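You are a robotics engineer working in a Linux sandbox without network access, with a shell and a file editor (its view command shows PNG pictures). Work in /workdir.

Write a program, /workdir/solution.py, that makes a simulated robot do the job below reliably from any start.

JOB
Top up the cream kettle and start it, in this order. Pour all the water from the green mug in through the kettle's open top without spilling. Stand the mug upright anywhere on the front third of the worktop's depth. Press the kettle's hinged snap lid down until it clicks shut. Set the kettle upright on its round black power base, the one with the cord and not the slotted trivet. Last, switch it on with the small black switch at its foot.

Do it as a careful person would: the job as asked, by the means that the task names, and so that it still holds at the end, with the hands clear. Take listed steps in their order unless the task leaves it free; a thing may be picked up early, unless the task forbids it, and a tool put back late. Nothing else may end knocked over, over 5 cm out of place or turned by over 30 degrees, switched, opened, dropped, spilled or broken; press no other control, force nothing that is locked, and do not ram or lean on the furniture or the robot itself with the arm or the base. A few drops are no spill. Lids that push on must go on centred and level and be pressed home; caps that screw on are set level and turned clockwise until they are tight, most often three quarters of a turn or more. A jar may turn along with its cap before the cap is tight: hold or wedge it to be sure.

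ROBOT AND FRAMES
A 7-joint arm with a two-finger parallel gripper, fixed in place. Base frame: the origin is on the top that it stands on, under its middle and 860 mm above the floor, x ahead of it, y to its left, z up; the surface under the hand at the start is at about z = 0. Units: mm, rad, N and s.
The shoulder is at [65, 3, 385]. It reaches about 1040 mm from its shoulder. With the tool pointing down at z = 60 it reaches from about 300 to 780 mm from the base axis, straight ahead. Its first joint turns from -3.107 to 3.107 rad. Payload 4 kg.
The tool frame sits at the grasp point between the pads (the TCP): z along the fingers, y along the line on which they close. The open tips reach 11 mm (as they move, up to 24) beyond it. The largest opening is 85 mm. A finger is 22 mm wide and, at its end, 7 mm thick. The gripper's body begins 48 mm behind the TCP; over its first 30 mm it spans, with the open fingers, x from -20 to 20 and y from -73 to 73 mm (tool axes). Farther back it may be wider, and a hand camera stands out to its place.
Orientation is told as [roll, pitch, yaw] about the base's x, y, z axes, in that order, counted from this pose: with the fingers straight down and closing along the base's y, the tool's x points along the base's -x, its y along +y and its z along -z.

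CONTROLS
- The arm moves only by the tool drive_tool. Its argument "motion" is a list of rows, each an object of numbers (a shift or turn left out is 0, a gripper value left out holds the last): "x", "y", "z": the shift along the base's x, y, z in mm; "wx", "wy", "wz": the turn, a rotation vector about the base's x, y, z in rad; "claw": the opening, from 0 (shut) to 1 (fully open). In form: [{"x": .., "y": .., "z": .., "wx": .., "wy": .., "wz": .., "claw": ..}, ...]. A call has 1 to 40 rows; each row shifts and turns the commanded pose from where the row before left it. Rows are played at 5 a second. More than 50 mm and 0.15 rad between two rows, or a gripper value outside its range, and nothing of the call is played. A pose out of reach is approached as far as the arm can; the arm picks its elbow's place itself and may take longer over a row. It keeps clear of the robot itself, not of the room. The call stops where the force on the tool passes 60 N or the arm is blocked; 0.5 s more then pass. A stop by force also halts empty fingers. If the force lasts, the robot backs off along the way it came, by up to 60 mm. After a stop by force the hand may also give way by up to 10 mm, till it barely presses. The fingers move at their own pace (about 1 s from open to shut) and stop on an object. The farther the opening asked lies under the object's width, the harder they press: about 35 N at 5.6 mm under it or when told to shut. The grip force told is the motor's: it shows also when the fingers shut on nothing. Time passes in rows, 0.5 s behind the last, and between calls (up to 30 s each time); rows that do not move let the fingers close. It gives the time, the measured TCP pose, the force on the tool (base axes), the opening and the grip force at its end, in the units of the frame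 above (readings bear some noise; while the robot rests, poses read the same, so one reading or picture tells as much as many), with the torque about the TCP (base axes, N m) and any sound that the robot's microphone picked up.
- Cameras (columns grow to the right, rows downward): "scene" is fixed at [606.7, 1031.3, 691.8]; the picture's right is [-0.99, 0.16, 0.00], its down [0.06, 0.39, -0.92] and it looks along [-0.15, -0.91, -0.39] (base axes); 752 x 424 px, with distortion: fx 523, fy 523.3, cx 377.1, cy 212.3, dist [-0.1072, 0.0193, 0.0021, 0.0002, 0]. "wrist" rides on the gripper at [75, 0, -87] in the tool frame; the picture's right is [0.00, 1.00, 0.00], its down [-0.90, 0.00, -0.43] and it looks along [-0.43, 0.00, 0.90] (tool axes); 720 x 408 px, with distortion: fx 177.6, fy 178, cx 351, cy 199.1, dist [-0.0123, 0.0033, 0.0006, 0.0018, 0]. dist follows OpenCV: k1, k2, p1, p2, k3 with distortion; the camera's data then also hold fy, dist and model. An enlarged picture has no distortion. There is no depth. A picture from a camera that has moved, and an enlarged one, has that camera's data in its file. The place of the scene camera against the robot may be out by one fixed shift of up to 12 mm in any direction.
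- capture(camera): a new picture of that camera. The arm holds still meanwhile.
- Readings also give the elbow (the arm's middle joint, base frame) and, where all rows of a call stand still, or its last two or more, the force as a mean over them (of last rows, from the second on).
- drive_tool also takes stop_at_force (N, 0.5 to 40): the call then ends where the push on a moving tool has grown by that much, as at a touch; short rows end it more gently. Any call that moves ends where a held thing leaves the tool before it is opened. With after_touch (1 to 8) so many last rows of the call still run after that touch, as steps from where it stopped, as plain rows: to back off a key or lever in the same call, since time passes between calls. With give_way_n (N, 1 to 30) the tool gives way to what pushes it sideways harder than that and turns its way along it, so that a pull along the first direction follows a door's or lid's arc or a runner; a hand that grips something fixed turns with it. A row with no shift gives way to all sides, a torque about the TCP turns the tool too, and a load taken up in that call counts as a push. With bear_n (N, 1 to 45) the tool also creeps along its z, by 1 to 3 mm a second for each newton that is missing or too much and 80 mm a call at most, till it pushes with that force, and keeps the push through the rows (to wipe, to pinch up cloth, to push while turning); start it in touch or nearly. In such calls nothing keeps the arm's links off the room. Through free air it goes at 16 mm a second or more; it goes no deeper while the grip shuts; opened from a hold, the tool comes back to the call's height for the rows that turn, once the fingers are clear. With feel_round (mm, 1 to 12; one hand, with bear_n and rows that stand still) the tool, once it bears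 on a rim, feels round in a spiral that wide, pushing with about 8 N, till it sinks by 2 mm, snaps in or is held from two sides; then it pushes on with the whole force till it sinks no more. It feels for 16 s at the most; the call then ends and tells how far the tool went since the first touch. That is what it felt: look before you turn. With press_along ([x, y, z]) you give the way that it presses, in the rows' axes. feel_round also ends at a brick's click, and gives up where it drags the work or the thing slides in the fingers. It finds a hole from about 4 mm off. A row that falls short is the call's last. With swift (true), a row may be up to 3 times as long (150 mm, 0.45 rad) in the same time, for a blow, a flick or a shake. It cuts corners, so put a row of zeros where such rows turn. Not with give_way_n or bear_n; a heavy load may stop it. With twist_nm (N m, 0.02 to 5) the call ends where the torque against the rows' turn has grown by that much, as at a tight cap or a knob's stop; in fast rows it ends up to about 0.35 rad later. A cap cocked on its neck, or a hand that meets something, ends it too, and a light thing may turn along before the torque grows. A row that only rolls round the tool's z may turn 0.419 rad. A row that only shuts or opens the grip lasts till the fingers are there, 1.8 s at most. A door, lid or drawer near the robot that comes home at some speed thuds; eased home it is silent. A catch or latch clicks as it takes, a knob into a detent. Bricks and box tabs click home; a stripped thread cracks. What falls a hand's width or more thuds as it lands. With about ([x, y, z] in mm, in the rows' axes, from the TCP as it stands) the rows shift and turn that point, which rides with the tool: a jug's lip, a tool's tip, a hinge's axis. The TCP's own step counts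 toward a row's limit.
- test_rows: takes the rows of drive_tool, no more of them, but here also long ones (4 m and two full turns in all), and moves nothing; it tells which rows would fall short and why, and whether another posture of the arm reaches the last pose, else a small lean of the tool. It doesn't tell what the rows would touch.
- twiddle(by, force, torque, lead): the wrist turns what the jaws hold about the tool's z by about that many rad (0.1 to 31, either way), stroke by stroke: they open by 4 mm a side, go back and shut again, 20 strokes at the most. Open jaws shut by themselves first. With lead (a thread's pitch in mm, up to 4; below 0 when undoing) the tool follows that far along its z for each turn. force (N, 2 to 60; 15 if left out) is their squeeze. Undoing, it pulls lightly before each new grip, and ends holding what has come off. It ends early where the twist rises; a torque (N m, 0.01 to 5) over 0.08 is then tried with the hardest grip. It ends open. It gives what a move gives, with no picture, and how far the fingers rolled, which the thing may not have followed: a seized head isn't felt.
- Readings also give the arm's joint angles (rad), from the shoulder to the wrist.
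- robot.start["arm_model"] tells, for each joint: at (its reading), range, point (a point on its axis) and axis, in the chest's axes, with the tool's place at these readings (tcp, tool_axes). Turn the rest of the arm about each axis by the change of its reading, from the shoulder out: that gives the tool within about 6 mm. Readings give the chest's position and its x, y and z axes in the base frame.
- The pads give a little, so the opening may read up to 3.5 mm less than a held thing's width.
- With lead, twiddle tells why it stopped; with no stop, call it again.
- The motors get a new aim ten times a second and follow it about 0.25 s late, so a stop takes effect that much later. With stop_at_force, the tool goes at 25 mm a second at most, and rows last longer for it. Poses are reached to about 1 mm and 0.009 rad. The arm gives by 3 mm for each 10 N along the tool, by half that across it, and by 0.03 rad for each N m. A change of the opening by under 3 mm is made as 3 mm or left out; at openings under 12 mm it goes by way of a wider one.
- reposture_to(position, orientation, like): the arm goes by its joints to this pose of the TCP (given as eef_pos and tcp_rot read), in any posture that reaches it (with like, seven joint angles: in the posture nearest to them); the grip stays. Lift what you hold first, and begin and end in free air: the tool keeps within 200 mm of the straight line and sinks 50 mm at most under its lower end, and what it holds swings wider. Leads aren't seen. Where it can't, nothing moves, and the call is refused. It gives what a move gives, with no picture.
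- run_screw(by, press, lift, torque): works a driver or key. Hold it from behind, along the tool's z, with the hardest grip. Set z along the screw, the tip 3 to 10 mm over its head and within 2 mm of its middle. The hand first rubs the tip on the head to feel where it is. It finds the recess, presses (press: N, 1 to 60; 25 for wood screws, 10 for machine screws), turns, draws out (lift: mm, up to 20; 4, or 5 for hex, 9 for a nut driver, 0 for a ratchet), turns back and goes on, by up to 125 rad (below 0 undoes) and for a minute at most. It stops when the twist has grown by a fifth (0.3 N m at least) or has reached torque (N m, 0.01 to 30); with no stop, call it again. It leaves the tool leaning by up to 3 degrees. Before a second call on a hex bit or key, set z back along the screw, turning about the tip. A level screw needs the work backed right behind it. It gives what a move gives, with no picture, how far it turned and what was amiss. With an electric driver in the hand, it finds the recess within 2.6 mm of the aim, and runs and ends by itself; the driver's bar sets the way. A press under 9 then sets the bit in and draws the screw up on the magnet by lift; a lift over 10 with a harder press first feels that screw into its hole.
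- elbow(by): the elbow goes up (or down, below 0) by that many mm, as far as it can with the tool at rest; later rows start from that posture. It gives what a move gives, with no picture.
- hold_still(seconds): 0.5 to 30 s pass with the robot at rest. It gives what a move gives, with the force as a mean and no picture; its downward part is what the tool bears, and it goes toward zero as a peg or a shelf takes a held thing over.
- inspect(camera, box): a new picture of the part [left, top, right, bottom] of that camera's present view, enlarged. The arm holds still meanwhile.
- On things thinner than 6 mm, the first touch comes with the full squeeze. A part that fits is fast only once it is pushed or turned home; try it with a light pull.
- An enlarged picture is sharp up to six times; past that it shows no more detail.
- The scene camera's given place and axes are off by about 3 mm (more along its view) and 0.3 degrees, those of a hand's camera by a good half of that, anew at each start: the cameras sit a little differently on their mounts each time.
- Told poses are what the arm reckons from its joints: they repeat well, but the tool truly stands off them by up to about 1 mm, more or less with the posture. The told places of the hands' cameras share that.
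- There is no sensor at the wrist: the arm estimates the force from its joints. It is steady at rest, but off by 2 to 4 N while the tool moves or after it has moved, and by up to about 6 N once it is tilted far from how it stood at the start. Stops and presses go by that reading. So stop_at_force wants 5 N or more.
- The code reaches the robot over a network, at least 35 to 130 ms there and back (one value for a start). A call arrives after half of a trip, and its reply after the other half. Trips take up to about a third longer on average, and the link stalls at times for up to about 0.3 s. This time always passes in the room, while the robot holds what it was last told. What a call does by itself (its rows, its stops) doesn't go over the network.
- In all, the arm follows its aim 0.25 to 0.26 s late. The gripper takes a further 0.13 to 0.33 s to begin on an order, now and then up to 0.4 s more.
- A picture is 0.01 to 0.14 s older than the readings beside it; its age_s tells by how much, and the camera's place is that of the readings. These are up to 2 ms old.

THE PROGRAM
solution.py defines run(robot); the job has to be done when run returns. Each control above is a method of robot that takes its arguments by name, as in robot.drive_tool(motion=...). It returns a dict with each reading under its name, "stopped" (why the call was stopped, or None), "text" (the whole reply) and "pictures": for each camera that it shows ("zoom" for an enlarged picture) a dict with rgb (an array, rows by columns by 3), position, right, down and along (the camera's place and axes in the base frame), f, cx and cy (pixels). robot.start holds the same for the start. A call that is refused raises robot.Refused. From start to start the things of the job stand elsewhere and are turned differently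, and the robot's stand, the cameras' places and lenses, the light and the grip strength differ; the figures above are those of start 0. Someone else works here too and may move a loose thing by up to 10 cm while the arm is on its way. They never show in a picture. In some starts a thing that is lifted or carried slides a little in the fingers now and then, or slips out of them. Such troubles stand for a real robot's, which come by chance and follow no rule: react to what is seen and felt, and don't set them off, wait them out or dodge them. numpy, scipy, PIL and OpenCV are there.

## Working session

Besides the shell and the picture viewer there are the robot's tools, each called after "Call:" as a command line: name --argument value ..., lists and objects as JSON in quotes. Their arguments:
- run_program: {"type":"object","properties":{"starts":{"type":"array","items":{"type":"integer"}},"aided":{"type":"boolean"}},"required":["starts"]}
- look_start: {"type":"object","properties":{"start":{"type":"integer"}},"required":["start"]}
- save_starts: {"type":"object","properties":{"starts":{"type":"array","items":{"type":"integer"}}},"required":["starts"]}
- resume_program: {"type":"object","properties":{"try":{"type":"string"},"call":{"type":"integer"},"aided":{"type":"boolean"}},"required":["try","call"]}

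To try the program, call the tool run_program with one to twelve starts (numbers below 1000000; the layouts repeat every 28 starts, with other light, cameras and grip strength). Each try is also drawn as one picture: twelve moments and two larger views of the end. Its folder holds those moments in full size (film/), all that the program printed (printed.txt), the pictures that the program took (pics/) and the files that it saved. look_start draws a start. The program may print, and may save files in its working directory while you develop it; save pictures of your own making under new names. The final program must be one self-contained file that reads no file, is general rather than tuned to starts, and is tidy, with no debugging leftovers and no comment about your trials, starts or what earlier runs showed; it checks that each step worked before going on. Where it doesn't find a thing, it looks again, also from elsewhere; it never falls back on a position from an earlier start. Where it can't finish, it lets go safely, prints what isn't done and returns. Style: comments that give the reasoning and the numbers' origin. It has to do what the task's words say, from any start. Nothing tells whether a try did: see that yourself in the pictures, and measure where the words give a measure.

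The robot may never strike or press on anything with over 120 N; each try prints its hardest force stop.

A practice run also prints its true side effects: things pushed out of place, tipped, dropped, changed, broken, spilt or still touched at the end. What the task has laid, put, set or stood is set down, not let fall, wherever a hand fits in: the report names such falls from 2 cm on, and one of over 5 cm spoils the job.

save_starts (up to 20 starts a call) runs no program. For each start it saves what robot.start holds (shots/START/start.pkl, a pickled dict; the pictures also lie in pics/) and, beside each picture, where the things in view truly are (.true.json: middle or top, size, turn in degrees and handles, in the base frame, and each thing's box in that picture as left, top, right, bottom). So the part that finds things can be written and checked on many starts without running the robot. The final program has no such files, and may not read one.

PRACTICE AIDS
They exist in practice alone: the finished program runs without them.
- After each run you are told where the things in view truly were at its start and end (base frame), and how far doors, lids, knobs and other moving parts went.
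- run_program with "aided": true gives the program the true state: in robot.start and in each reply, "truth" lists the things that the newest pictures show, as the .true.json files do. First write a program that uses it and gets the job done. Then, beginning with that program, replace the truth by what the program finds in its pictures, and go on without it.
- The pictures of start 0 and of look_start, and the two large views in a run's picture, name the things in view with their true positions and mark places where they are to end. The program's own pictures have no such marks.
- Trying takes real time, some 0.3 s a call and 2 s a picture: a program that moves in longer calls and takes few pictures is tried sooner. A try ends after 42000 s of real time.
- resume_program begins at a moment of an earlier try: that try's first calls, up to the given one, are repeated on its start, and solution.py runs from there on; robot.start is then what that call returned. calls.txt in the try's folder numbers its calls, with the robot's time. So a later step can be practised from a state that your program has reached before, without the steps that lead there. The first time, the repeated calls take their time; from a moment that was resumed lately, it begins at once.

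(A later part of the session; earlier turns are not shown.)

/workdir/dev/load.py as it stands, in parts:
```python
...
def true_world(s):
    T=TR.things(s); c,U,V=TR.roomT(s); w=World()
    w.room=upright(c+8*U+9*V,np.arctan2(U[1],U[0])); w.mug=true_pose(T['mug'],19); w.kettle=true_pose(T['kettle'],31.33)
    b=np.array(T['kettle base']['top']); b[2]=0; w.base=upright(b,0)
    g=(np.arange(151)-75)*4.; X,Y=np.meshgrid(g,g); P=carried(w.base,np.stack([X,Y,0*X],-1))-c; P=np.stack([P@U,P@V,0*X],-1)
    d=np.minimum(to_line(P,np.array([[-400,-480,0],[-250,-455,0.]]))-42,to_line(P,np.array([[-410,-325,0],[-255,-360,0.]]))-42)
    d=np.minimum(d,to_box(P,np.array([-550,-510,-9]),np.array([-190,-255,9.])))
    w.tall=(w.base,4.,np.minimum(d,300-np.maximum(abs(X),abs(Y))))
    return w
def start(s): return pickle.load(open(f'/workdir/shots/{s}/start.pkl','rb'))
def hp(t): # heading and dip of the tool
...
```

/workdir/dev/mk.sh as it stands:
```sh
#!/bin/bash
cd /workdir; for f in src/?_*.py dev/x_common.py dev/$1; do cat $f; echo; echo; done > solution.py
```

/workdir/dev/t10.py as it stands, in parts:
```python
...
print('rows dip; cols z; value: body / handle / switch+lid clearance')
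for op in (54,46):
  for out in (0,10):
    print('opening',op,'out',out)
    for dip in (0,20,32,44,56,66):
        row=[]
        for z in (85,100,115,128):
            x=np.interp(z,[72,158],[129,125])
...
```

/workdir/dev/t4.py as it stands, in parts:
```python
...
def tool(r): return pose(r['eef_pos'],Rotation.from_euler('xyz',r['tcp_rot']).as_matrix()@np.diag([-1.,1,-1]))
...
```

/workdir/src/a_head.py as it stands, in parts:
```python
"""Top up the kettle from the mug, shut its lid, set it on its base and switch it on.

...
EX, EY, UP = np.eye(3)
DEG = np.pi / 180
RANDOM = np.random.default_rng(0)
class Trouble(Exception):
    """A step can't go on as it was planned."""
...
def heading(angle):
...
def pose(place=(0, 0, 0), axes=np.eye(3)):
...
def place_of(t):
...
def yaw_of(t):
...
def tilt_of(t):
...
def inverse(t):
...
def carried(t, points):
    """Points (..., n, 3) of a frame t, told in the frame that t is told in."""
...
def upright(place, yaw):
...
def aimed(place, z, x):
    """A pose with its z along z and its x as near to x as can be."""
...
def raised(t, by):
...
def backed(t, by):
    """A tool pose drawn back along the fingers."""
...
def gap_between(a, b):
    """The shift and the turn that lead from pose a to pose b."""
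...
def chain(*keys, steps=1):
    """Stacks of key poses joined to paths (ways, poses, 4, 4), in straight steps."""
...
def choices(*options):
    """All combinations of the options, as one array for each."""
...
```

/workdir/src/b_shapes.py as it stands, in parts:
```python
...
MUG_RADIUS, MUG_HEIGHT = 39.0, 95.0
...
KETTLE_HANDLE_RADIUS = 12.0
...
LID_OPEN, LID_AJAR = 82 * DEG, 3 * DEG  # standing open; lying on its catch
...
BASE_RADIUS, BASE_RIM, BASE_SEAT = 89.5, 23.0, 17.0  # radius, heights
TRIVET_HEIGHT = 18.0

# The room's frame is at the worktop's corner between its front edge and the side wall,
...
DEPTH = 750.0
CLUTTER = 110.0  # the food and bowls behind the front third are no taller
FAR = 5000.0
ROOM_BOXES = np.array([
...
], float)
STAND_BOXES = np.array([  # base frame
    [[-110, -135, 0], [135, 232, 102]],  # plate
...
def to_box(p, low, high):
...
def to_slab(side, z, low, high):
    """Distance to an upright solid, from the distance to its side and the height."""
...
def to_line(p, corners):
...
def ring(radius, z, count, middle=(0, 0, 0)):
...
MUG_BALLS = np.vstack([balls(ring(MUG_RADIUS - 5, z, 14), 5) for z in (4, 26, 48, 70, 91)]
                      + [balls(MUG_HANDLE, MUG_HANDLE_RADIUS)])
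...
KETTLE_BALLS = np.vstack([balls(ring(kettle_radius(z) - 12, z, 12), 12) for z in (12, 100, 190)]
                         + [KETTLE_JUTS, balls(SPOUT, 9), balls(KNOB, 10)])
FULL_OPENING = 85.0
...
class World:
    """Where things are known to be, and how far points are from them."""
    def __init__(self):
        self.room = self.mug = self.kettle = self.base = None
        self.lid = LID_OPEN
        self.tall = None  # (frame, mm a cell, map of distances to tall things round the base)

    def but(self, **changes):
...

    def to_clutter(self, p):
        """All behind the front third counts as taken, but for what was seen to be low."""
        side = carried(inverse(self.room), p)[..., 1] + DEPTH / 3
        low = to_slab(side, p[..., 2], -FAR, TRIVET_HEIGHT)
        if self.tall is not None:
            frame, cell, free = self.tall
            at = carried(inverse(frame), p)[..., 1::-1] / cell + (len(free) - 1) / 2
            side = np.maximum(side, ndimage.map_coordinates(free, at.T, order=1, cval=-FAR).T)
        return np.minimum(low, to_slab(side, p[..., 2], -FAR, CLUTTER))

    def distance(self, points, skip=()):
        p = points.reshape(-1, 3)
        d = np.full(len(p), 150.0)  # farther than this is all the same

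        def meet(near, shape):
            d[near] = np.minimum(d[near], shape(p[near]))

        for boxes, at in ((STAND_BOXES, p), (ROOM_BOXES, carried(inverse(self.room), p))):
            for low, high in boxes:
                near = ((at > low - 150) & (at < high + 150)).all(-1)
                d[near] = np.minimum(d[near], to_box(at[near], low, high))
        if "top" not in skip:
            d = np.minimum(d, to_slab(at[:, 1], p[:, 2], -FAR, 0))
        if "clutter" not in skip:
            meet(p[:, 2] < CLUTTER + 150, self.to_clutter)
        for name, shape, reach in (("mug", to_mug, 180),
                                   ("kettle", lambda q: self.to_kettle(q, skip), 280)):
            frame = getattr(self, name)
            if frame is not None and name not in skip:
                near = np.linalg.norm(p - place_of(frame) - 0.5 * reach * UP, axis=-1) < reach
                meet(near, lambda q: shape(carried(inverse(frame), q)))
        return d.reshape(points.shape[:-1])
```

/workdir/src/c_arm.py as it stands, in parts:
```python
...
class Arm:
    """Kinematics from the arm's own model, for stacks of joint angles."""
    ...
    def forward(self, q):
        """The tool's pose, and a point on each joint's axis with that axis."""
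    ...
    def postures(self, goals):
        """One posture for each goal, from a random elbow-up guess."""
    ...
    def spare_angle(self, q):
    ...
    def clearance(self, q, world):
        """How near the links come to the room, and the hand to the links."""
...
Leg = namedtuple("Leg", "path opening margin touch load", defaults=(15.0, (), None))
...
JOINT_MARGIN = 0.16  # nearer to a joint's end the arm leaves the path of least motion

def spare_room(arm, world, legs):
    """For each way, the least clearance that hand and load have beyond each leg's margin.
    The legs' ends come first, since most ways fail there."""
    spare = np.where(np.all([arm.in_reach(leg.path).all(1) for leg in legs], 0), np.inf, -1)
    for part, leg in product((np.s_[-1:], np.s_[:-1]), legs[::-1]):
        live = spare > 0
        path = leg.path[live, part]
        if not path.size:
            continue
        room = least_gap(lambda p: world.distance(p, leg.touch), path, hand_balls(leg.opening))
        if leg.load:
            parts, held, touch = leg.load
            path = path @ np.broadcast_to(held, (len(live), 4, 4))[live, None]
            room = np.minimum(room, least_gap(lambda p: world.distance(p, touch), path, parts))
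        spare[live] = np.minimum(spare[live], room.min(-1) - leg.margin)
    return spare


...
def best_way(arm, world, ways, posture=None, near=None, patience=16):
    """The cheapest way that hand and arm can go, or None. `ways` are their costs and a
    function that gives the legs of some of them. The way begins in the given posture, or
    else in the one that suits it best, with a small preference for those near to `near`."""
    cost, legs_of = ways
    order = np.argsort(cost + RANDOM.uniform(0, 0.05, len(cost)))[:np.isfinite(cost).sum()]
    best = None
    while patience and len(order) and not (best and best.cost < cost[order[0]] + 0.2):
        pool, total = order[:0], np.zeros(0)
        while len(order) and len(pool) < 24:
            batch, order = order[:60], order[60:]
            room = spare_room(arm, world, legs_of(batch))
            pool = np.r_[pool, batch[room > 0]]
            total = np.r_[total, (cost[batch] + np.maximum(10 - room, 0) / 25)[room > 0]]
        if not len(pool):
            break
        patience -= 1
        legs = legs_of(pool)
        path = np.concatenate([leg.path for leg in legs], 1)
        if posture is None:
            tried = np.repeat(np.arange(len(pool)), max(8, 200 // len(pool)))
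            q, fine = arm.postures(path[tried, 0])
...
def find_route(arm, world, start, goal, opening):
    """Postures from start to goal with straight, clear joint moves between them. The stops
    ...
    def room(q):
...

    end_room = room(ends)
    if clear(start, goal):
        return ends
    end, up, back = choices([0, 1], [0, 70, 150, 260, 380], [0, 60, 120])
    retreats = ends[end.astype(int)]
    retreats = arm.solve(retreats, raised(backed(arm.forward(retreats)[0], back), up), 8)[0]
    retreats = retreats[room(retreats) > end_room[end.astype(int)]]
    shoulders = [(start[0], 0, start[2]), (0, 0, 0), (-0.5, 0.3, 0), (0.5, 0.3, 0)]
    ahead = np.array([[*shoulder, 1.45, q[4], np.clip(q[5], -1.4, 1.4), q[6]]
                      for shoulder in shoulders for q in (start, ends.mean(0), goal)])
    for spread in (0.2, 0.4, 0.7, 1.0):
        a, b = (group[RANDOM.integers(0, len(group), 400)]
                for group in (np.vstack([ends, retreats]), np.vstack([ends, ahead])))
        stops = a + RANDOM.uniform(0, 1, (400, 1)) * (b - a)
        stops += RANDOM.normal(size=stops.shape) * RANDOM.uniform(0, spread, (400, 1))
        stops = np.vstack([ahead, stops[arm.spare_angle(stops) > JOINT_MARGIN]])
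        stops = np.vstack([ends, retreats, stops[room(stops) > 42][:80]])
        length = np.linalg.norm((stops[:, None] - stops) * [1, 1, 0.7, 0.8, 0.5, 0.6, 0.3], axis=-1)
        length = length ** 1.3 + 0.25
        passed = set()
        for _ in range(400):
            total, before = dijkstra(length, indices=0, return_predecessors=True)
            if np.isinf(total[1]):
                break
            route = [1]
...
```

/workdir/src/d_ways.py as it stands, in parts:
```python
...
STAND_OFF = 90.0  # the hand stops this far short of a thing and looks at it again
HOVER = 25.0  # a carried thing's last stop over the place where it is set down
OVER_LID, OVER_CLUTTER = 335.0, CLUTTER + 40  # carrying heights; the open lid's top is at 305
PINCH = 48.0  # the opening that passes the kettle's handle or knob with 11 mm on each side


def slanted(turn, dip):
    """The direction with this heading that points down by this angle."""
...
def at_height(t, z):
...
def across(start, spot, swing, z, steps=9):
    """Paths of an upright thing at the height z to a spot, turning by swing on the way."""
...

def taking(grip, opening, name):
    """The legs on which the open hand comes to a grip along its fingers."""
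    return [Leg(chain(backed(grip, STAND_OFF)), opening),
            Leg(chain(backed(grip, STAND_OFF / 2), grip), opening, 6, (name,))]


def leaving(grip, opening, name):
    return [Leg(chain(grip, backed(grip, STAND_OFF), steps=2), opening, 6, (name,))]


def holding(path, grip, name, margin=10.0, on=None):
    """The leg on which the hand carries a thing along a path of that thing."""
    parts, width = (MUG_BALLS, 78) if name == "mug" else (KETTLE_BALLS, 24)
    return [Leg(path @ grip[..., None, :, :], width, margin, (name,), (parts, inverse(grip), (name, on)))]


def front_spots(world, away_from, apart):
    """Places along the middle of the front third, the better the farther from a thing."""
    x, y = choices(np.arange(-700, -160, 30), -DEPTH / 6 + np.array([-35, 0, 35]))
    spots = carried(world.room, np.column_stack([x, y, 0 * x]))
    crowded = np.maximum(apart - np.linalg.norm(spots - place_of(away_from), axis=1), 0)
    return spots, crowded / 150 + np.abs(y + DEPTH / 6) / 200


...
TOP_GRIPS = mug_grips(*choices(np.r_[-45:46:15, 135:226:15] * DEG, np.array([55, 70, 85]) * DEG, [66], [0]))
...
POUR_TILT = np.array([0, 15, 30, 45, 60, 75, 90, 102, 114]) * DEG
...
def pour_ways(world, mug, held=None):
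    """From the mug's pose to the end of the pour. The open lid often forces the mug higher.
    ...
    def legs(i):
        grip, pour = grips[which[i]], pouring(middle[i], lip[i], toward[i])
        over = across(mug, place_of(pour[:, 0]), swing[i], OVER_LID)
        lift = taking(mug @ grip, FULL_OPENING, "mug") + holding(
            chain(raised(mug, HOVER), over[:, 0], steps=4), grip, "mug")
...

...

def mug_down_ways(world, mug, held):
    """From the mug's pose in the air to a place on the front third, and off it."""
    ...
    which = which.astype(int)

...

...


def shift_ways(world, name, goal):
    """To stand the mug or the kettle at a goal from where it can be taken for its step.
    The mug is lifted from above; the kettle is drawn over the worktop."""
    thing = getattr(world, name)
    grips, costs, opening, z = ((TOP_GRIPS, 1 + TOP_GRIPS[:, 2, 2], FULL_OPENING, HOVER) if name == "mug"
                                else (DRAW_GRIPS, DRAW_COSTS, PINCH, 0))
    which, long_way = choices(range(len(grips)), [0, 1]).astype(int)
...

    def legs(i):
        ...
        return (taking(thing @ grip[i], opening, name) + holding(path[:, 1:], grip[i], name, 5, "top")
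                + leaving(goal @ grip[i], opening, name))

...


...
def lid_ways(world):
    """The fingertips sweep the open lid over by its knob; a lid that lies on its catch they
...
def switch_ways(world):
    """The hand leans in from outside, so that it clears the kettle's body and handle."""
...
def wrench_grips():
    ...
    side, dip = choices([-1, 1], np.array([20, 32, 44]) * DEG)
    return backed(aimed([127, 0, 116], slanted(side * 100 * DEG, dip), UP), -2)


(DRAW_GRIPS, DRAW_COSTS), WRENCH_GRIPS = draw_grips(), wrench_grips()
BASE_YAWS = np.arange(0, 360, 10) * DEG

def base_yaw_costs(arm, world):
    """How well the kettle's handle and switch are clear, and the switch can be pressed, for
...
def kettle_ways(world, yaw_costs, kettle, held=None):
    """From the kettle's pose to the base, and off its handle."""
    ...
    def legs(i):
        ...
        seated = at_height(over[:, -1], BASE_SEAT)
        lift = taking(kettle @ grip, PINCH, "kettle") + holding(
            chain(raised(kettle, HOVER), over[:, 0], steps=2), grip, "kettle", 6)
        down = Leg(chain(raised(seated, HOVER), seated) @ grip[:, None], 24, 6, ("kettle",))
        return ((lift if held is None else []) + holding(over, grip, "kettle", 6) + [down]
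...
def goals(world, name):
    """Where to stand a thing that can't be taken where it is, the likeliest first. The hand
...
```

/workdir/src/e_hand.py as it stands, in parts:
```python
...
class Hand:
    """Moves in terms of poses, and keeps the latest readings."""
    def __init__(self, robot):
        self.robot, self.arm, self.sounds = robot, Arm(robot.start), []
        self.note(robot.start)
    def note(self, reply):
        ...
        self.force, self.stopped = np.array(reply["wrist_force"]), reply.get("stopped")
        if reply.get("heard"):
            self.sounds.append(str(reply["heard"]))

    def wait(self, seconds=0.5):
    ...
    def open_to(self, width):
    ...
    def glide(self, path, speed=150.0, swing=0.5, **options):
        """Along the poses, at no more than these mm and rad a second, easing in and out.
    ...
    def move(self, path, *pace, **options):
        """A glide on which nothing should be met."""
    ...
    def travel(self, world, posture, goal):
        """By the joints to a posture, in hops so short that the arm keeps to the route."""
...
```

```bash
cd /workdir; export OMP_NUM_THREADS=1 OPENBLAS_NUM_THREADS=1; python3 - <<'E'
import re
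s=open('src/c_arm.py').read()
s=s.replace("""    shoulders = [(start[0], 0, start[2]), (0, 0, 0), (-0.5, 0.3, 0), (0.5, 0.3, 0)]
    ahead = np.array([[*shoulder, 1.45, q[4], np.clip(q[5], -1.4, 1.4), q[6]]
                      for shoulder in shoulders for q in (start, ends.mean(0), goal)])
""","""    # With the upper arm upright, the first and third joints can unwind against each other.
    shoulders = [(start[0] + by, 0, start[2] + by) for by in (-0.9, 0, 0.9)]
    ahead = np.array([[*shoulder, 1.45, q[4], np.clip(q[5], -1.4, 1.4), q[6]]
                      for shoulder in shoulders + [(0, 0, 0), (-0.5, 0.3, 0), (0.5, 0.3, 0)]
                      for q in (start, ends.mean(0), goal)])
""").replace("stops = np.vstack([ahead, stops[arm.spare_angle(stops) > JOINT_MARGIN]])\n        stops = np.vstack([ends, retreats, stops[room(stops) > 42][:80]])","stops = np.vstack([ahead, stops])\n        fine = (arm.spare_angle(stops) > JOINT_MARGIN) & (room(stops) > 42)\n        stops = np.vstack([ends, retreats, stops[fine][:80]])")
open('src/c_arm.py','w').write(s)
E
cat > dev/t13.py <<'E'
exec(open('/workdir/dev/load.py').read())
import os
S=sorted(int(x) for x in os.listdir('/workdir/shots'))[int(sys.argv[1])::2]
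o=[]
for s in S:
    st=start(s); arm=Arm(st); w=true_world(s); q=np.array(st['joint angles']); t,p,_=arm.forward(q)
    g=w.room@aimed([-350,-200,480],slanted(-0.5,70*DEG),UP)
    Q,ok=arm.postures(np.tile(g,(30,1,1))); Q=Q[ok]; g1=Q[np.argmin(abs(Q[:,:3]).sum(1))]
    t0=time.time()
    try: n=len(find_route(arm,w,q,g1,85))
    except Trouble: n='FAIL'
    o.append(f"{s}:q1={q[0]:.1f} y={t[1,3]:.0f} cl{arm.clearance(q,w):.0f} n{n} {time.time()-t0:.0f}s")
print(' | '.join(o))
E
python3 dev/t13.py 0 & python3 dev/t13.py 1; wait
```

```text
0:q1=2.1 y=66 cl80 n2 0s | 2:q1=-0.0 y=-78 cl63 n2 0s | 4:q1=0.3 y=-105 cl80 n2 0s | 6:q1=0.7 y=266 cl62 n2 0s | 8:q1=0.2 y=208 cl80 n2 0s | 10:q1=0.3 y=-62 cl80 n2 0s | 12:q1=0.9 y=240 cl49 n2 0s | 14:q1=2.1 y=70 cl80 n2 0s | 16:q1=1.9 y=-33 cl80 n2 0s | 18:q1=-0.6 y=-286 cl80 n2 0s | 20:q1=0.3 y=221 cl80 n2 0s | 22:q1=0.6 y=156 cl57 n2 0s | 24:q1=2.1 y=66 cl80 n2 0s | 26:q1=2.0 y=62 cl80 n2 0s | 30:q1=-0.5 y=-259 cl78 n2 0s | 38:q1=0.9 y=234 cl49 n2 0s | 41:q1=1.8 y=-39 cl80 n2 0s | 49:q1=-1.3 y=-372 cl80 n2 0s | 63:q1=1.2 y=327 cl18 n3 0s | 67:q1=0.6 y=263 cl64 n2 0s | 74:q1=-0.2 y=-94 cl62 n2 0s | 86:q1=0.3 y=-135 cl80 n2 0s | 94:q1=1.3 y=341 cl8 n3 0s | 102:q1=0.3 y=94 cl61 n2 0s | 119:q1=1.3 y=371 cl-8 n2 0s | 123:q1=-1.9 y=9 cl29 n4 12s | 141:q1=-0.3 y=-242 cl80 n2 0s | 144:q1=-0.3 y=-141 cl64 n2 0s | 146:q1=2.2 y=100 cl80 n2 0s | 149:q1=0.2 y=192 cl80 n2 0s | 154:q1=0.6 y=255 cl69 n2 0s | 156:q1=1.9 y=40 cl80 n2 0s | 159:q1=2.0 y=29 cl80 n2 0s | 162:q1=-0.3 y=-247 cl80 n2 0s | 164:q1=0.1 y=-173 cl80 n2 0s | 166:q1=-0.9 y=-283 cl80 n2 0s
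1:q1=1.9 y=28 cl80 n2 0s | 3:q1=-0.8 y=15 cl80 n2 0s | 5:q1=0.8 y=213 cl52 n2 0s | 7:q1=1.4 y=349 cl1 n3 0s | 9:q1=2.1 y=63 cl80 n2 0s | 11:q1=-0.9 y=-278 cl79 n2 0s | 13:q1=0.6 y=260 cl66 n2 0s | 15:q1=0.2 y=210 cl80 n2 0s | 17:q1=0.3 y=-65 cl80 n2 0s | 19:q1=0.1 y=172 cl80 n2 0s | 21:q1=-1.1 y=-360 cl80 n2 0s | 23:q1=0.2 y=194 cl80 n2 0s | 25:q1=-0.4 y=-252 cl80 n2 0s | 27:q1=2.2 y=101 cl80 n2 0s | 35:q1=0.4 y=110 cl60 n2 0s | 39:q1=2.0 y=98 cl80 n2 0s | 46:q1=-0.6 y=-284 cl80 n2 0s | 58:q1=0.8 y=216 cl51 n2 0s | 66:q1=1.2 y=335 cl14 n3 0s | 69:q1=0.4 y=124 cl59 n2 0s | 77:q1=-2.1 y=-19 cl54 n4 2s | 91:q1=1.1 y=303 cl31 n2 0s | 97:q1=-2.0 y=-5 cl44 n6 10s | 105:q1=-0.5 y=-179 cl66 n2 0s | 122:q1=1.3 y=341 cl11 n3 0s | 140:q1=-0.4 y=118 cl80 n2 0s | 143:q1=0.5 y=134 cl59 n2 0s | 145:q1=-0.1 y=153 cl80 n2 0s | 148:q1=-0.4 y=-259 cl80 n2 0s | 152:q1=-0.6 y=-283 cl80 n2 0s | 155:q1=1.9 y=26 cl80 n2 0s | 157:q1=2.1 y=67 cl80 n2 0s | 160:q1=1.9 y=13 cl80 n2 0s | 163:q1=-0.2 y=-80 cl62 n2 0s | 165:q1=0.7 y=275 cl57 n2 0s
```

```bash
cd /workdir; export OMP_NUM_THREADS=1 OPENBLAS_NUM_THREADS=1; python3 - <<'E'
s=open('src/b_shapes.py').read()
a=s.index("    def to_clutter"); b=s.index("    def distance(self")
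s=s[:a]+'''    def to_clutter(self, p):
        """All behind the front third counts as taken, but for what was seen to be low."""
        side = carried(inverse(self.room), p)[..., 1] + DEPTH / 3
        low = to_slab(side, p[..., 2], -FAR, FLAT)
        if self.tall is not None:
            side = np.maximum(side, self.tall(p))
        return np.minimum(low, to_slab(side + ROUND, p[..., 2], -FAR, CLUTTER - ROUND) - ROUND)

'''+s[b:]
s=s.replace("self.tall = None  # (frame, mm a cell, map of distances to tall things round the base)","self.tall = None  # a function: how far points are, sideways, from tall things near the base")
s=s.replace("TRIVET_HEIGHT = 18.0\n","")
s=s.replace("CLUTTER = 110.0  # the food and bowls behind the front third are no taller\n","CLUTTER, ROUND = 110.0, 35.0  # the height of the food behind the front third, and its rounding\nFLAT = 18.0  # the height of the board and the trivet\n")
open('src/b_shapes.py','w').write(s)
new='''    def tall(p):
        P=carried(inverse(w.room),p)*[1,1,0]
        d=np.minimum(to_line(P,np.array([[-330,-462,0],[-258,-453,0.]]))-47,to_line(P,np.array([[-330,-348,0],[-278,-358,0.]]))-47)
        d=np.minimum(d,np.minimum(to_line(P,np.array([[-410,-482,0],[-330,-462,0.]])),to_line(P,np.array([[-430,-320,0],[-330,-348,0.]])))-30)
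        d=np.minimum(d,to_line(P,np.array([[-500,-450,0],[-505,-335,0.]]))-40)
        return np.minimum(d,300-np.abs(p-place_of(w.base))[...,:2].max(-1))
    w.tall=tall
    return w
'''
for f in ('dev/load.py','dev/x_common.py'):
    s=open(f).read(); a=s.index("    g=(np.arange(151)"); b=s.index("    return w\n",a)+len("    return w\n")
    open(f,'w').write(s[:a]+new+s[b:])
E
python3 dev/t11.py 2 13 | awk '$1==2||$1==13||($1>=110&&$1<=220)'; sed -i 's/for op in (54,46)/for op in (48,)/; s/for out in (0,10)/for out in (10,)/; s/(85,100,115,128)/(100,116,124,132,140)/; s/(0,20,32,44,56,66)/(10,20,32,44,56)/; /^for s in (0,2/,$d' dev/t10.py; python3 dev/t10.py
```

```text
2 base [-203.5 -602.     0. ] [ 694. -500.    0.] kettle [-245.95 -131.65    0.  ] 131.0
110 -24 6 [2. 3. 1. 6. 3. 1.] [ 36.  50.  51. -38. -12.  24.] [1 1 1 0 0 0]
120 -19 10 [6. 3. 1. 7. 4. 1.] [39. 52. 18. 12. 35. 64.] [1 1 1 0 0 0]
130 -10 7 [6. 3. 1. 6. 9. 6.] [51. 61. 11. 37. 51. 63.] [1 1 1 0 0 0]
140 3 5 [ 9.  7.  6. -0. 18. 17.] [-2. 17. 11. 37. 50. 63.] [1 1 1 1 1 1]
150 2 0 [ 7. 17. 17. -1. 19. 29.] [-58. -35.  -3.  30.  50.  63.] [0 0 1 1 1 1]
160 -12 0 [-35. -17.   9.  -1.  19.  39.] [-108.  -83.  -47.   31.   52.   66.] [0 0 0 1 1 1]
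170 -13 0 [-73. -53. -24.   1.  20.  40.] [-152. -124.  -85.   38.   61.   76.] [0 0 0 1 1 1]
180 -12 0 [-105.  -84.  -54.    9.   27.   46.] [-188. -159. -118.   36.   67.   85.] [0 0 0 1 1 1]
190 -3 0 [-130. -109.  -79.   22.   40.   41.] [-215. -185. -143.   34.   68.   96.] [0 0 0 1 1 1]
200 8 2 [-148. -127.  -97.   13.   14.   15.] [-231. -202. -161.   31.   68.   72.] [0 0 0 1 1 1]
210 12 10 [-158. -138. -110.   -7.   -7.   -6.] [-238. -210. -171.   42.   64.   53.] [0 0 0 1 1 1]
220 -7 17 [-160. -142. -116.  -26.  -26.  -25.] [-233. -208. -172.   46.   38.   28.] [0 0 0 1 1 1]
13 base [-248.5 -639.     0. ] [ 699. -537.    0.] kettle [-164.85  -89.58    0.  ] -36.0
110 3 0 [11.  8.  6.  9. 12.  9.] [45. 58. 31.  7. 33. 63.] [1 1 1 0 0 0]
120 10 1 [13. 11.  9. -1. 19. 17.] [54. 65. 24. 37. 50. 63.] [1 1 1 0 0 0]
130 16 1 [18. 17. 17. -1. 19. 28.] [20. 34. 25. 37. 51. 63.] [1 1 1 0 0 0]
140 16 0 [15. 29. 33. -1. 19. 39.] [-39. -20.   6.  35.  52.  66.] [1 1 1 1 1 1]
150 13 0 [-30. -14.   9.   0.  20.  40.] [-95. -72. -40.  37.  59.  73.] [0 0 0 1 1 1]
160 13 1 [-72. -54. -28.   8.  26.  46.] [-145. -120.  -84.   35.   66.   81.] [0 0 0 1 1 1]
170 14 3 [-110.  -90.  -61.   14.   35.   54.] [-189. -161. -122.   35.   70.   94.] [0 0 0 1 1 1]
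180 16 5 [-142. -121.  -91.   24.   37.   38.] [-225. -196. -155.   33.   68.   88.] [0 0 0 1 1 1]
190 16 10 [-167. -146. -116.   20.   21.   22.] [-252. -222. -180.   33.   70.   63.] [0 0 0 1 1 1]
200 14 14 [-185. -164. -134.    5.    5.    7.] [-268. -239. -198.   50.   80.   47.] [0 0 0 1 1 1]
210 1 18 [-195. -175. -147.   -5.   -5.   -4.] [-275. -247. -208.   72.   64.   45.] [0 0 0 1 1 1]
220 -7 19 [-197. -179. -153.  -17.  -17.  -16.] [-270. -245. -209.   50.   45.   27.] [0 0 0 1 1 1]
rows dip; cols z; value: body / handle / switch+lid clearance
opening 48 out 10
     10    13/ 11/ 61    14/ 11/ 66    14/ 11/ 59    15/ 11/ 52    15/ 11/ 45
     20    12/ 11/ 67    13/ 11/ 59    14/ 11/ 52    14/ 11/ 46    14/ 10/ 39
     32    11/ 11/ 56    12/ 11/ 47    12/ 11/ 42    12/ 11/ 36    13/  6/ 31
     44     9/ 11/ 44    10/ 11/ 34    10/ 10/ 30    11/  6/ 26    11/  1/ 22
     56     7/  2/ 29     8/  3/ 21     8/  2/ 18     9/ -1/ 17     9/ -3/ 14
```

```bash
cd /workdir; export OMP_NUM_THREADS=1 OPENBLAS_NUM_THREADS=1; python3 - <<'E'
s=open('src/d_ways.py').read()
s=s.replace("aimed([127, 0, 116]","aimed([126.5, 0, 124]").replace("BASE_YAWS = np.arange(0, 360, 10) * DEG","BASE_YAWS = np.arange(0, 360, 5) * DEG")
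a=s.index("def mug_down_ways"); b=s.index("def shift_ways")
s=s[:a]+'''def down_ways(world, name, thing, held, here):
    """From a thing's pose in the air to a place on the front third, and off it. The place is
    well away from the other thing, or, with `here`, right below if that is free."""
    spots, cost = front_spots(world, world.kettle if name == "mug" else world.mug, 380)
    if here and -DEPTH / 3 + 45 < place_of(inverse(world.room) @ thing)[1] < -45:
        spots, cost = np.vstack([spots, place_of(thing)]), np.r_[cost + 1, 0]
    which, swing = choices(range(len(spots)), np.arange(-165, 166, 15) * DEG)
    which = which.astype(int)

    def legs(i):
        over = across(thing, spots[which[i]], swing[i], max(thing[2, 3], HOVER))
        down = chain(over[:, -1], at_height(over[:, -1], HOVER), steps=4)
        return (holding(over, held, name, 5) + holding(down, held, name, 5)
                + leaving(at_height(over[:, -1], 0) @ held, OPENING[name], name))

    return cost[which] + 0.08 * np.abs(swing), legs


'''+s[b:]
s=s.replace('''PINCH = 48.0  # the opening that passes the kettle's handle or knob with 11 mm on each side
''','''OPENING = {"mug": FULL_OPENING, "kettle": 48.0}  # 11 mm on each side of the handle or knob
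CAMERA = np.array([75, 0, -87.0])  # the wrist camera's place in the tool's frame
''')
s=s.replace('''def taking(grip, opening, name):
    """The legs on which the open hand comes to a grip along its fingers."""
    return [Leg(chain(backed(grip, STAND_OFF)), opening),
            Leg(chain(backed(grip, STAND_OFF / 2), grip), opening, 6, (name,))]


def leaving(grip, opening, name):
    return [Leg(chain(grip, backed(grip, STAND_OFF), steps=2), opening, 6, (name,))]
''','''def taking(grip, name):
    """The legs on which the open hand comes to a grip along its fingers."""
    return [Leg(chain(backed(grip, STAND_OFF)), OPENING[name]),
            Leg(chain(backed(grip, STAND_OFF / 2), grip), OPENING[name], 6, (name,))]


def leaving(grip, name):
    return [Leg(chain(grip, backed(grip, STAND_OFF), steps=2), OPENING[name], 6, (name,))]
''')
import re
s=s.replace(', FULL_OPENING, "mug")',', "mug")').replace(', PINCH, "kettle")',', "kettle")').replace(', OPENING[name], name))',', name))').replace(', opening, name)',', name)')
s=s.replace('''    grips, costs, opening, z = ((TOP_GRIPS, 1 + TOP_GRIPS[:, 2, 2], FULL_OPENING, HOVER) if name == "mug"
                                else (DRAW_GRIPS, DRAW_COSTS, PINCH, 0))''','''    grips, costs, z = ((TOP_GRIPS, 1 + TOP_GRIPS[:, 2, 2], HOVER) if name == "mug"
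                       else (DRAW_GRIPS, DRAW_COSTS, 0))''')
s=s.replace('''def front_spots(''','''def view_ways(points, steep):
    """Poses from which the wrist camera sees these points, the more `steep` the more from
    right above. The fingers leave it free from 20 degrees over their line to 30 under it."""
    middle = points.mean(0) * [1, 1, 0]
    toward = np.arctan2(middle[1], middle[0])
    short, aside, z, dip, roll = choices([0, 70, 140, 220, 300], [-100, 0, 100], [430, 510, 590],
                                         np.arange(45, 91, 15) * DEG, np.array([0, 90, -90, 180]) * DEG)
    eyes = carried(upright(middle, toward), np.column_stack([-short, aside, z]))
    cameras = aimed(eyes, slanted(toward, dip), heading(toward) + UP) @ upright((0, 0, 0), roll)
    x, y, far = np.moveaxis(carried(inverse(cameras), points), -1, 0)
    seen = (np.abs(np.arctan2(x, far) + 5 * DEG) < 25 * DEG) & (np.abs(y) < 1.5 * far)
    cost = (3 * (1 - seen.mean(1)) + steep * np.hypot(short, aside) / z + z / 1000 + 0.05 * np.abs(roll)
            + RANDOM.uniform(0, 0.15, len(z)))
    return cost, lambda i: [Leg(chain(cameras[i] @ pose(-CAMERA)), FULL_OPENING, 45)]


def front_spots(''')
open('src/d_ways.py','w').write(s)

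s=open('src/b_shapes.py').read()
s=s.replace('''        if "top" not in skip:''','''        if self.kettle is None:
            d = np.minimum(d, to_box(at, *UNSEEN))
        if "top" not in skip:''')
s=s.replace('''STAND_BOXES =''','''UNSEEN = np.array([[-450, -300, 0], [0, 0, 310.0]])  # kept clear of till the kettle is found
STAND_BOXES =''')
open('src/b_shapes.py','w').write(s)

s=open('src/c_arm.py').read()
s=s.replace("def spare_room(arm, world, legs):","def spare_room(arm, world, legs, strict=1.0):").replace("room.min(-1) - leg.margin)","room.min(-1) - strict * leg.margin)")
s=s.replace("room = spare_room(arm, world, legs_of(batch))","room = spare_room(arm, world, legs_of(batch), 1 if posture is None else 0.5)")
s=s.replace("(np.maximum(10 - room, 0) / 25)","XX").replace("np.maximum(10 - room, 0) / 25)[room > 0]]","np.maximum(1 - room / roomy, 0) ** 2 * roomy / 25)[room > 0]]")
s=s.replace("    best = None\n    while patience","    # Once the arm is on a way, half the margins will do, since things have been measured anew.\n    best, strict, roomy = (None, 1, 10) if posture is None else (None, 0.5, 18)\n    while patience").replace("1 if posture is None else 0.5)","strict)")
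open('src/c_arm.py','w').write(s)
E
grep -n "PINCH\|opening" src/d_ways.py
cat > src/h_job.py <<'E'
# ---------------------------------------------------------------- the job

TRIES = 6  # for each step
SLID = (12.0, 10 * DEG)  # a thing that moves more than this in the fingers is gripped anew
MOVED = (10.0, 10 * DEG)  # a thing that is farther than this from its place needs a new plan
SAG = 11 * DEG  # the kettle's weight tips it by this much in the fingers


def differ(a, b, limits):
    return any(np.linalg.norm(gap) > limit for gap, limit in zip(gap_between(a, b), limits))


class Job:
    def __init__(self, robot):
        self.hand, self.world = Hand(robot), World()
        self.arm, self.eyes = self.hand.arm, Eyes(robot, self.hand)
        self.held = None  # the name of what is in the hand
        self.grip = None  # the tool's pose in that thing's frame
        self.trail = None  # the path by which the hand came near to a thing

    # ------------------------------------------------------------ looking

    def look(self, *needed):
        """Measures the things named and the hold anew, and notes if another thing has moved."""
        world = self.world
        self.eyes.look()
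        if self.held:
            thing = self.eyes.in_hand(self.held, self.in_air())
            if thing is None:
                raise Trouble(f"the {self.held} is not seen in the hand")
            self.grip = inverse(thing) @ self.hand.tool
        for name in ("mug", "kettle", "base"):
            if name == self.held or getattr(world, name) is None and name not in needed:
                continue
            found = self.eyes.find(name, world)
            if found is None and name in needed:
                raise Trouble(f"the {name} is not seen standing anywhere")
            if found is not None and (name in needed or differ(found, getattr(world, name), MOVED)):
                setattr(world, name, found)
        if "kettle" in needed and world.lid > 0:
            world.lid = self.eyes.lid(world)

    def view(self, points, steep):
        self.go(self.plan(view_ways(points, steep), "look"), FULL_OPENING)

    def survey(self):
        """From above the front third, finds the worktop's corner, the mug and the kettle."""
        world = self.world
        if world.room is None:
            world.room = self.eyes.room(None)
        self.view(carried(world.room, choices([-600, -400, -200, 0], [-DEPTH / 3, 0], [0, 150]).T), 0.6)
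        self.eyes.look()
        world.room = self.eyes.room(world.room)
        self.look("mug", "kettle")

    def find_base(self):
        """From above the back of the worktop, then from right above the base."""
        world = self.world
        if world.base is None:
            self.view(carried(world.room, choices([-550, -300, -50], [-700, -400], [0]).T), 0.6)
            self.look("base")
        self.view(ring(190, 0, 12, place_of(world.base)), 3)
        self.look("base")
        world.tall = self.eyes.tall(world)

    # ------------------------------------------------------------ moving

    def plan(self, ways, what, from_here=False):
        plan = best_way(self.arm, self.world, ways, self.hand.q if from_here else None, self.hand.q)
        if plan is None:
            raise Trouble(f"there is no clear way to {what}")
        return plan

    def go(self, plan, opening):
        self.hand.travel(self.world, plan.posture, plan.paths[0][0])
        if abs(self.hand.width - opening) > 3:
            self.hand.open_to(opening)

    def come_to(self, name, plan, opening):
        """To the start of a plan. Gives its paths, mended for where the thing is now seen."""
        planned = getattr(self.world, name)
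        self.go(plan, opening)
        self.look(name)
        seen = getattr(self.world, name)
        if differ(planned, seen, MOVED):
            raise Trouble(f"the {name} has been moved")
        return [seen @ inverse(planned) @ path for path in plan.paths]

    def retreat(self):
        """Back along the trail, from the point of it where the hand is."""
        trail, self.trail = self.trail, None
        if trail is not None:
            shift, turn = (np.linalg.norm(v, axis=-1) for v in gap_between(trail, self.hand.tool))
            self.hand.move(trail[max(np.argmin(shift + 200 * turn) - 1, 0)::-1], 100)

    def in_air(self):
        return self.hand.tool @ inverse(self.grip)

    def grasp(self, name, paths):
        hand = self.hand
        self.trail = np.concatenate(paths[:2])
        hand.move(paths[0])
        hand.move(paths[1], stop_at_force=12)
        hand.open_to(0)
        self.held, self.grip, self.trail = name, inverse(getattr(self.world, name)) @ hand.tool, None
        if abs(hand.width - GRIP_WIDTH[name]) > 6:
            self.let_go()
            raise Trouble(f"the fingers did not close on the {name}")

    def carry(self, path, *pace):
        """The held thing along a path of its own poses."""
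        self.hand.move(path @ self.grip, *pace)

    def check_hold(self, limits=SLID):
        before = self.grip
        if self.hand.width < GRIP_WIDTH[self.held] - 8:
            raise Trouble(f"the {self.held} has slipped out")
        self.look()
        if differ(before, self.grip, limits):
            raise Trouble(f"the {self.held} has slid in the fingers")

    def lift(self, z):
        thing = self.in_air()
        self.carry(raised(thing, HOVER), 40)
        if z > HOVER:
            self.carry(at_height(thing, z), 120)
        self.check_hold((SLID[0], SLID[1] + SAG * (self.held == "kettle")))

    def set_down(self, z):
        """Straight down till what is below takes the weight. At 8 mm a second the stop's lag
        of a quarter second adds 2 mm, which the arm's give turns into some 10 N."""
        thing = self.in_air()
        goal = upright(place_of(thing), yaw_of(thing))
        if (thing[2, 3] < z + 10 or self.hand.glide(at_height(goal, z + 10) @ self.grip, stop_at_force=8)) \
                and self.hand.glide(at_height(goal, z - 15) @ self.grip, 8, stop_at_force=7):
            raise Trouble(f"the {self.held} met nothing to stand on")

    def let_go(self):
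        name, hand = self.held, self.hand
        thing, self.held = self.in_air(), None
        setattr(self.world, name, upright(place_of(thing), yaw_of(thing)))
        hand.open_to(OPENING[name])
        hand.move(backed(hand.tool, STAND_OFF), 50)

    def put_down(self, here):
        name = self.held
        paths = self.plan(down_ways(self.world, name, self.in_air(), self.grip, here),
                          f"put the {name} down", True).paths
        self.hand.move(np.concatenate(paths[:2]))
        self.set_down(0)
        self.let_go()

    def shift(self, name, goal, plan):
        paths = self.come_to(name, plan, OPENING[name])
        self.grasp(name, paths)
        if name == "mug":
            self.lift(HOVER)
            self.hand.move(paths[2], 80)
            self.set_down(0)
        else:
            # With its handle raised a little, the kettle rides on the far edge of its foot
            # and can't be pulled over.
            self.hand.move(raised(np.concatenate([self.hand.tool[None], paths[2]]), 6), 50, 0.3)
            self.hand.move(paths[2][-1], 15)
        self.let_go()
        self.look(name)

    def make_ready(self, name, ways_in, limit):
        """Gives a plan for a step; where none is good, first stands the thing elsewhere."""
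        world, arm = self.world, self.arm
        plan = best_way(arm, world, ways_in(world), near=self.hand.q, patience=8)
        if plan and plan.cost < limit:
            return plan
        for rank, goal in enumerate(goals(world, name)):
            if plan and plan.cost < limit + 0.1 * rank:
                return plan
            shift = best_way(arm, world, shift_ways(world, name, goal), near=self.hand.q, patience=3)
            then = world.but(**{name: goal})
            step = shift and best_way(arm, then, ways_in(then), patience=6)
            if step and step.cost < limit + 0.1 * rank:
                self.shift(name, goal, shift)
                return self.plan(ways_in(world), f"take the {name}")
        if plan is None:
            raise Trouble(f"there is no clear way to take the {name}")
        return plan

    def press(self, paths, forces):
        """Presses with growing force till a click comes."""
        hand = self.hand
        self.trail, heard = np.concatenate(paths[:2]), hand.clicks
        hand.move(self.trail, 80)
        for force in forces:
            hand.glide(raised(paths[2], -22), 8, stop_at_force=force)
            hand.move(paths[1], 40)
            if hand.clicks > heard:
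                break
        self.retreat()
        return hand.clicks > heard

    def recover(self):
        """Puts down what is held, draws back, and looks where things are now."""
        self.retreat()
        if self.held and self.hand.width > GRIP_WIDTH[self.held] - 8:
            self.look()
            self.put_down(here=True)
        elif self.held:
            self.held = None
            self.hand.move(raised(backed(self.hand.tool, STAND_OFF), 20), 50)
        self.survey()

    # ------------------------------------------------------------ the steps

    def pour(self):
        world, hand = self.world, self.hand
        if world.lid < LID_OPEN / 2:
            raise Trouble("the lid is not open")
        plan = self.make_ready("mug", lambda w: pour_ways(w, w.mug), 1.9)
        self.grasp("mug", self.come_to("mug", plan, FULL_OPENING))
        self.lift(OVER_LID)
        for _ in range(TRIES):
            kettle, grip = world.kettle, self.grip
            over, tilt = self.plan(pour_ways(world, self.in_air(), grip), "pour", True).paths
            hand.move(over, 120, 0.4)
            self.check_hold()
            if not (differ(kettle, world.kettle, MOVED) or differ(grip, self.grip, (5, 5 * DEG))):
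                break
        else:
            raise Trouble("the kettle does not stay in its place")
        # No water comes up to 45 degrees, so there is time for a last look.
        self.trail, wet = tilt, 3 + np.searchsorted(POUR_TILT, 45 * DEG)
        hand.move(tilt[:wet], 100, 20 * DEG)
        self.check_hold()
        if differ(kettle, world.kettle, MOVED):
            raise Trouble("the kettle has been moved")
        hand.move(tilt[wet:], 100, 20 * DEG)
        hand.wait(2.5)
        self.look()
        if tilt_of(self.in_air()) < 102 * DEG:
            raise Trouble("the mug was not tipped far enough to be empty")

    def stand_mug(self):
        self.retreat()
        if self.held:
            self.look()
            self.put_down(here=False)
        self.look("mug")
        if abs(place_of(inverse(self.world.room) @ self.world.mug)[1] + DEPTH / 6) > DEPTH / 6 - MUG_RADIUS:
            for goal in goals(self.world, "mug"):
                plan = best_way(self.arm, self.world, shift_ways(self.world, "mug", goal), patience=3)
                if plan:
                    self.shift("mug", goal, plan)
                    return self.stand_mug()
            raise Trouble("the mug can't be brought to the front third")

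    def shut_lid(self):
        world, hand = self.world, self.hand
        if world.lid > LID_OPEN / 2:
            paths = self.come_to("kettle", self.plan(lid_ways(world), "push the lid over"), 0)
            self.trail = np.concatenate(paths[:2])
            hand.move(self.trail, 80)
            hand.move(paths[2], stop_at_force=10)
            self.trail = None
            hand.move(raised(backed(hand.tool, 40), 20))
            self.look("kettle")
            if world.lid > LID_OPEN / 2:
                raise Trouble("the lid did not fall")
        paths = self.come_to("kettle", self.plan(lid_ways(world), "press the lid"), 0)
        if not self.press(paths, (18, 40)):
            raise Trouble("the lid did not click")
        world.lid = 0

    def seat_kettle(self):
        world, hand = self.world, self.hand
        self.find_base()
        yaw_costs = base_yaw_costs(self.arm, world)
        plan = self.make_ready("kettle", lambda w: kettle_ways(w, yaw_costs, w.kettle), 2.4)
        self.grasp("kettle", self.come_to("kettle", plan, OPENING["kettle"]))
        self.lift(OVER_CLUTTER)
        over = self.plan(kettle_ways(world, yaw_costs, self.in_air(), self.grip), "reach the base", True).paths[0]
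        yaw = yaw_of(over[-1] @ inverse(self.grip))
        hand.move(over, 100, 0.35)
        for z in (OVER_CLUTTER - 60, BASE_SEAT + HOVER, BASE_SEAT + HOVER):
            self.check_hold()
            self.carry(upright(place_of(world.base) + z * UP, yaw), 50, 0.2)
        self.set_down(BASE_SEAT)
        self.let_go()
        self.look("kettle")
        if not self.seated():
            raise Trouble("the kettle does not sit on its base")

    def seated(self):
        return np.linalg.norm(place_of(self.world.kettle) - place_of(self.world.base) - BASE_SEAT * UP) < 8

    def switch_on(self):
        paths = self.come_to("kettle", self.plan(switch_ways(self.world), "press the switch"), 0)
        if not self.press(paths, (12, 25, 40)):
            raise Trouble("the switch did not click")


def run(robot):
    job = Job(robot)
    steps = [("find the things", job.survey), ("pour the water", job.pour), ("stand the mug", job.stand_mug),
             ("shut the lid", job.shut_lid), ("set the kettle on its base", job.seat_kettle),
             ("switch it on", job.switch_on)]
    for done, (what, step) in enumerate(steps):
        for attempt in range(TRIES):
            try:
                if attempt:
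                    job.recover()
                step()
                break
            except (Trouble, robot.Refused) as trouble:
                print(f"Trying to {what}: {trouble}.")
        else:
            print("Not done:", "; ".join(what for what, _ in steps[done:]))
            return
    print("Done.")
E
python3 - <<'E'
s=open('/workdir/src/e_hand.py').read()
s=s.replace("self.robot, self.arm, self.sounds = robot, Arm(robot.start), []","self.robot, self.arm, self.clicks = robot, Arm(robot.start), 0")
s=s.replace('''        if reply.get("heard"):
            self.sounds.append(str(reply["heard"]))''','''        self.clicks += str(reply.get("heard")).count("click")''')
open('/workdir/src/e_hand.py','w').write(s)
s=open('/workdir/src/d_ways.py').read()
s=s.replace('CAMERA = np','GRIP_WIDTH = {"mug": 2 * MUG_RADIUS, "kettle": 2 * KETTLE_HANDLE_RADIUS}\nCAMERA = np')
s=s.replace('''    parts, width = (MUG_BALLS, 78) if name == "mug" else (KETTLE_BALLS, 24)
    return [Leg(path @ grip[..., None, :, :], width, margin, (name,), (parts, inverse(grip), (name, on)))]''','''    load = (MUG_BALLS if name == "mug" else KETTLE_BALLS, inverse(grip), (name, on))
    return [Leg(path @ grip[..., None, :, :], GRIP_WIDTH[name], margin, (name,), load)]''').replace("@ grip[:, None], 24, 6,",'@ grip[:, None], GRIP_WIDTH["kettle"], 6,')
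open('/workdir/src/d_ways.py','w').write(s)
E
grep -h "heard\|click" runs/00[3-8]*/printed.txt | head -5; cat runs/013_start263/spy.txt | head -30 | cut -c1-200; python3 - <<'E'
import json,glob
for f in glob.glob('/workdir/runs/013_start263/pics/*')[:12]: print(f)
E
```

```text
up 47.5 [776.9, -17.6, 278.3] F [0.1, -2.3, -1.7] M [0.44, -0.06, 0.04] w 0.0 30.8  {'heard': 'click'} [('kettle lid', {'centre': [739.0, -14.0, 199.0], 'now': -0.0}), ('kettle', {'centre': [711.0, -11.0, 98.0], 'yaw': 174.0, 'tilt': 0})]
  10 drive 23.4 [369  13  50] F [-1  4 -1] w 85.3 0   
  11 drive 25.1 [369  13  50] F [-1  2  1] w 77.1 35   [(mug, [[372, -10, 48], -76, 0])]
  12 drive 26.9 [370  13  74] F [ 0  2 -4] w 77.1 35   [(mug, [[372, -10, 72], -76, 1])]
  13 drive 32.7 [624  76 372] F [-2  2 -2] w 77.1 35   [(mug, [[634, 55, 369], -57, 0])]
  14 captu [(mug, [[634, 55, 370], -57, 0])]
  15 drive 39.6 [624  78 374] F [-1  0 -4] w 77.1 34   [(mug, [[644, 68, 367], -35, 114])]
  16 hold_ 42.3 [625  78 374] F [-1  0 -4] w 77.1 34   
  19 drive 46.9 [623  76 372] F [ 0  2 -3] w 77.1 34   [(mug, [[633, 55, 370], -57, 1])]
  20 drive 52.0 [370  12  72] F [-1  1 -1] w 76.4 33   [(mug, [[372, -8, 65], -80, 2])]
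  21 drive 54.0 [370  14  55] F [ 0  2 -3] w 76.4 32 stopped in row 7: the force on the tool changed by as much a  [(mug, [[372, -7, 48], -80, 2])]
  22 drive 55.2 [370  14  55] F [0 2 0] w 85.3 0   [(mug, [[372, -4, 48], -80, 0])]
  23 drive 56.9 [394  97  71] F [-1  0 -1] w 85.3 0   
/workdir/runs/013_start263/pics/000_scene.png
/workdir/runs/013_start263/pics/000_wrist.json
/workdir/runs/013_start263/pics/000_scene.json
/workdir/runs/013_start263/pics/024_scene.png
/workdir/runs/013_start263/pics/000_wrist.png
/workdir/runs/013_start263/pics/019_wrist.png
/workdir/runs/013_start263/pics/024_scene.json
/workdir/runs/013_start263/pics/023_wrist.json
/workdir/runs/013_start263/pics/023_wrist.png
/workdir/runs/013_start263/pics/012_wrist.json
/workdir/runs/013_start263/pics/012_wrist.png
/workdir/runs/013_start263/pics/019_wrist.json
```

```bash
cd /workdir; wc -l src/*; grep -n "PINCH\|opening\b" src/d_ways.py; grep -n "roomy\|strict" src/c_arm.py; grep -n "clicks" src/e_hand.py; python3 -c "
exec(open('/workdir/dev/load.py').read()); print('ok')"; python3 - <<'E'
import json
for t in json.load(open('/workdir/shots/0/pics/000_scene.true.json'))['things']: print(t)
E
```

```text
  140 src/a_head.py
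  224 src/b_shapes.py
  216 src/c_arm.py
  282 src/d_ways.py
   69 src/e_hand.py
  317 src/h_job.py
 1248 total
90:def spare_room(arm, world, legs, strict=1.0):
104:        spare[live] = np.minimum(spare[live], room.min(-1) - strict * leg.margin)
135:    best, strict, roomy = (None, 1, 10) if posture is None else (None, 0.5, 18)
140:            room = spare_room(arm, world, legs_of(batch), strict)
142:            total = np.r_[total, (cost[batch] + np.maximum(1 - room / roomy, 0) ** 2 * roomy / 25)[room > 0]]
11:        self.robot, self.arm, self.clicks = robot, Arm(robot.start), 0
19:        self.clicks += str(reply.get("heard")).count("click")
ok
{'name': 'mug', 'centre': [357.0, 17.0, 48.0], 'size': [116.0, 78.0, 95.0], 'yaw': 138.0, 'tilt': 0, 'foot_top_z': [0.0, 95.0], 'handles': [[317.0, 53.0, 56.0]], 'box': [390, 261, 437, 312]}
{'name': 'kettle', 'centre': [621.0, -1.0, 98.0], 'size': [219.0, 156.0, 196.0], 'yaw': 155.0, 'tilt': 0, 'foot_top_z': [0.0, 196.0], 'handles': [[536.0, 39.0, 113.0]], 'box': [247, 223, 342, 330]}
{'name': 'worktop', 'top': [114.0, -32.0, 0.0], 'size': [1551.0, 250.0], 'yaw': 180.0, 'box': [167, 182, 765, 364]}
{'name': 'kettle lid', 'centre': [601.0, 8.0, 256.0], 'handles': [[582.0, 17.0, 276.0]], 'moves': 'turns', 'axis': [-0.43, -0.9, 0.0], 'pivot': [593.0, 12.0, 199.0], 'now': 81.9, 'shut_open': [0.0, 82.0], 'box': [287, 184, 314, 241]}
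{'name': 'kettle base', 'top': [767.0, -496.0, 17.0], 'size': [20.0, 20.0], 'yaw': 180.0}
{'name': 'kettle switch', 'centre': [640.0, 97.0, 22.0], 'handles': [[640.0, 102.0, 26.0]], 'moves': 'turns', 'axis': [-1.0, -0.08, 0.0], 'pivot': [643.0, 58.0, 22.0], 'now': -0.0, 'shut_open': [0.0, 14.0], 'box': [284, 320, 297, 335]}
```

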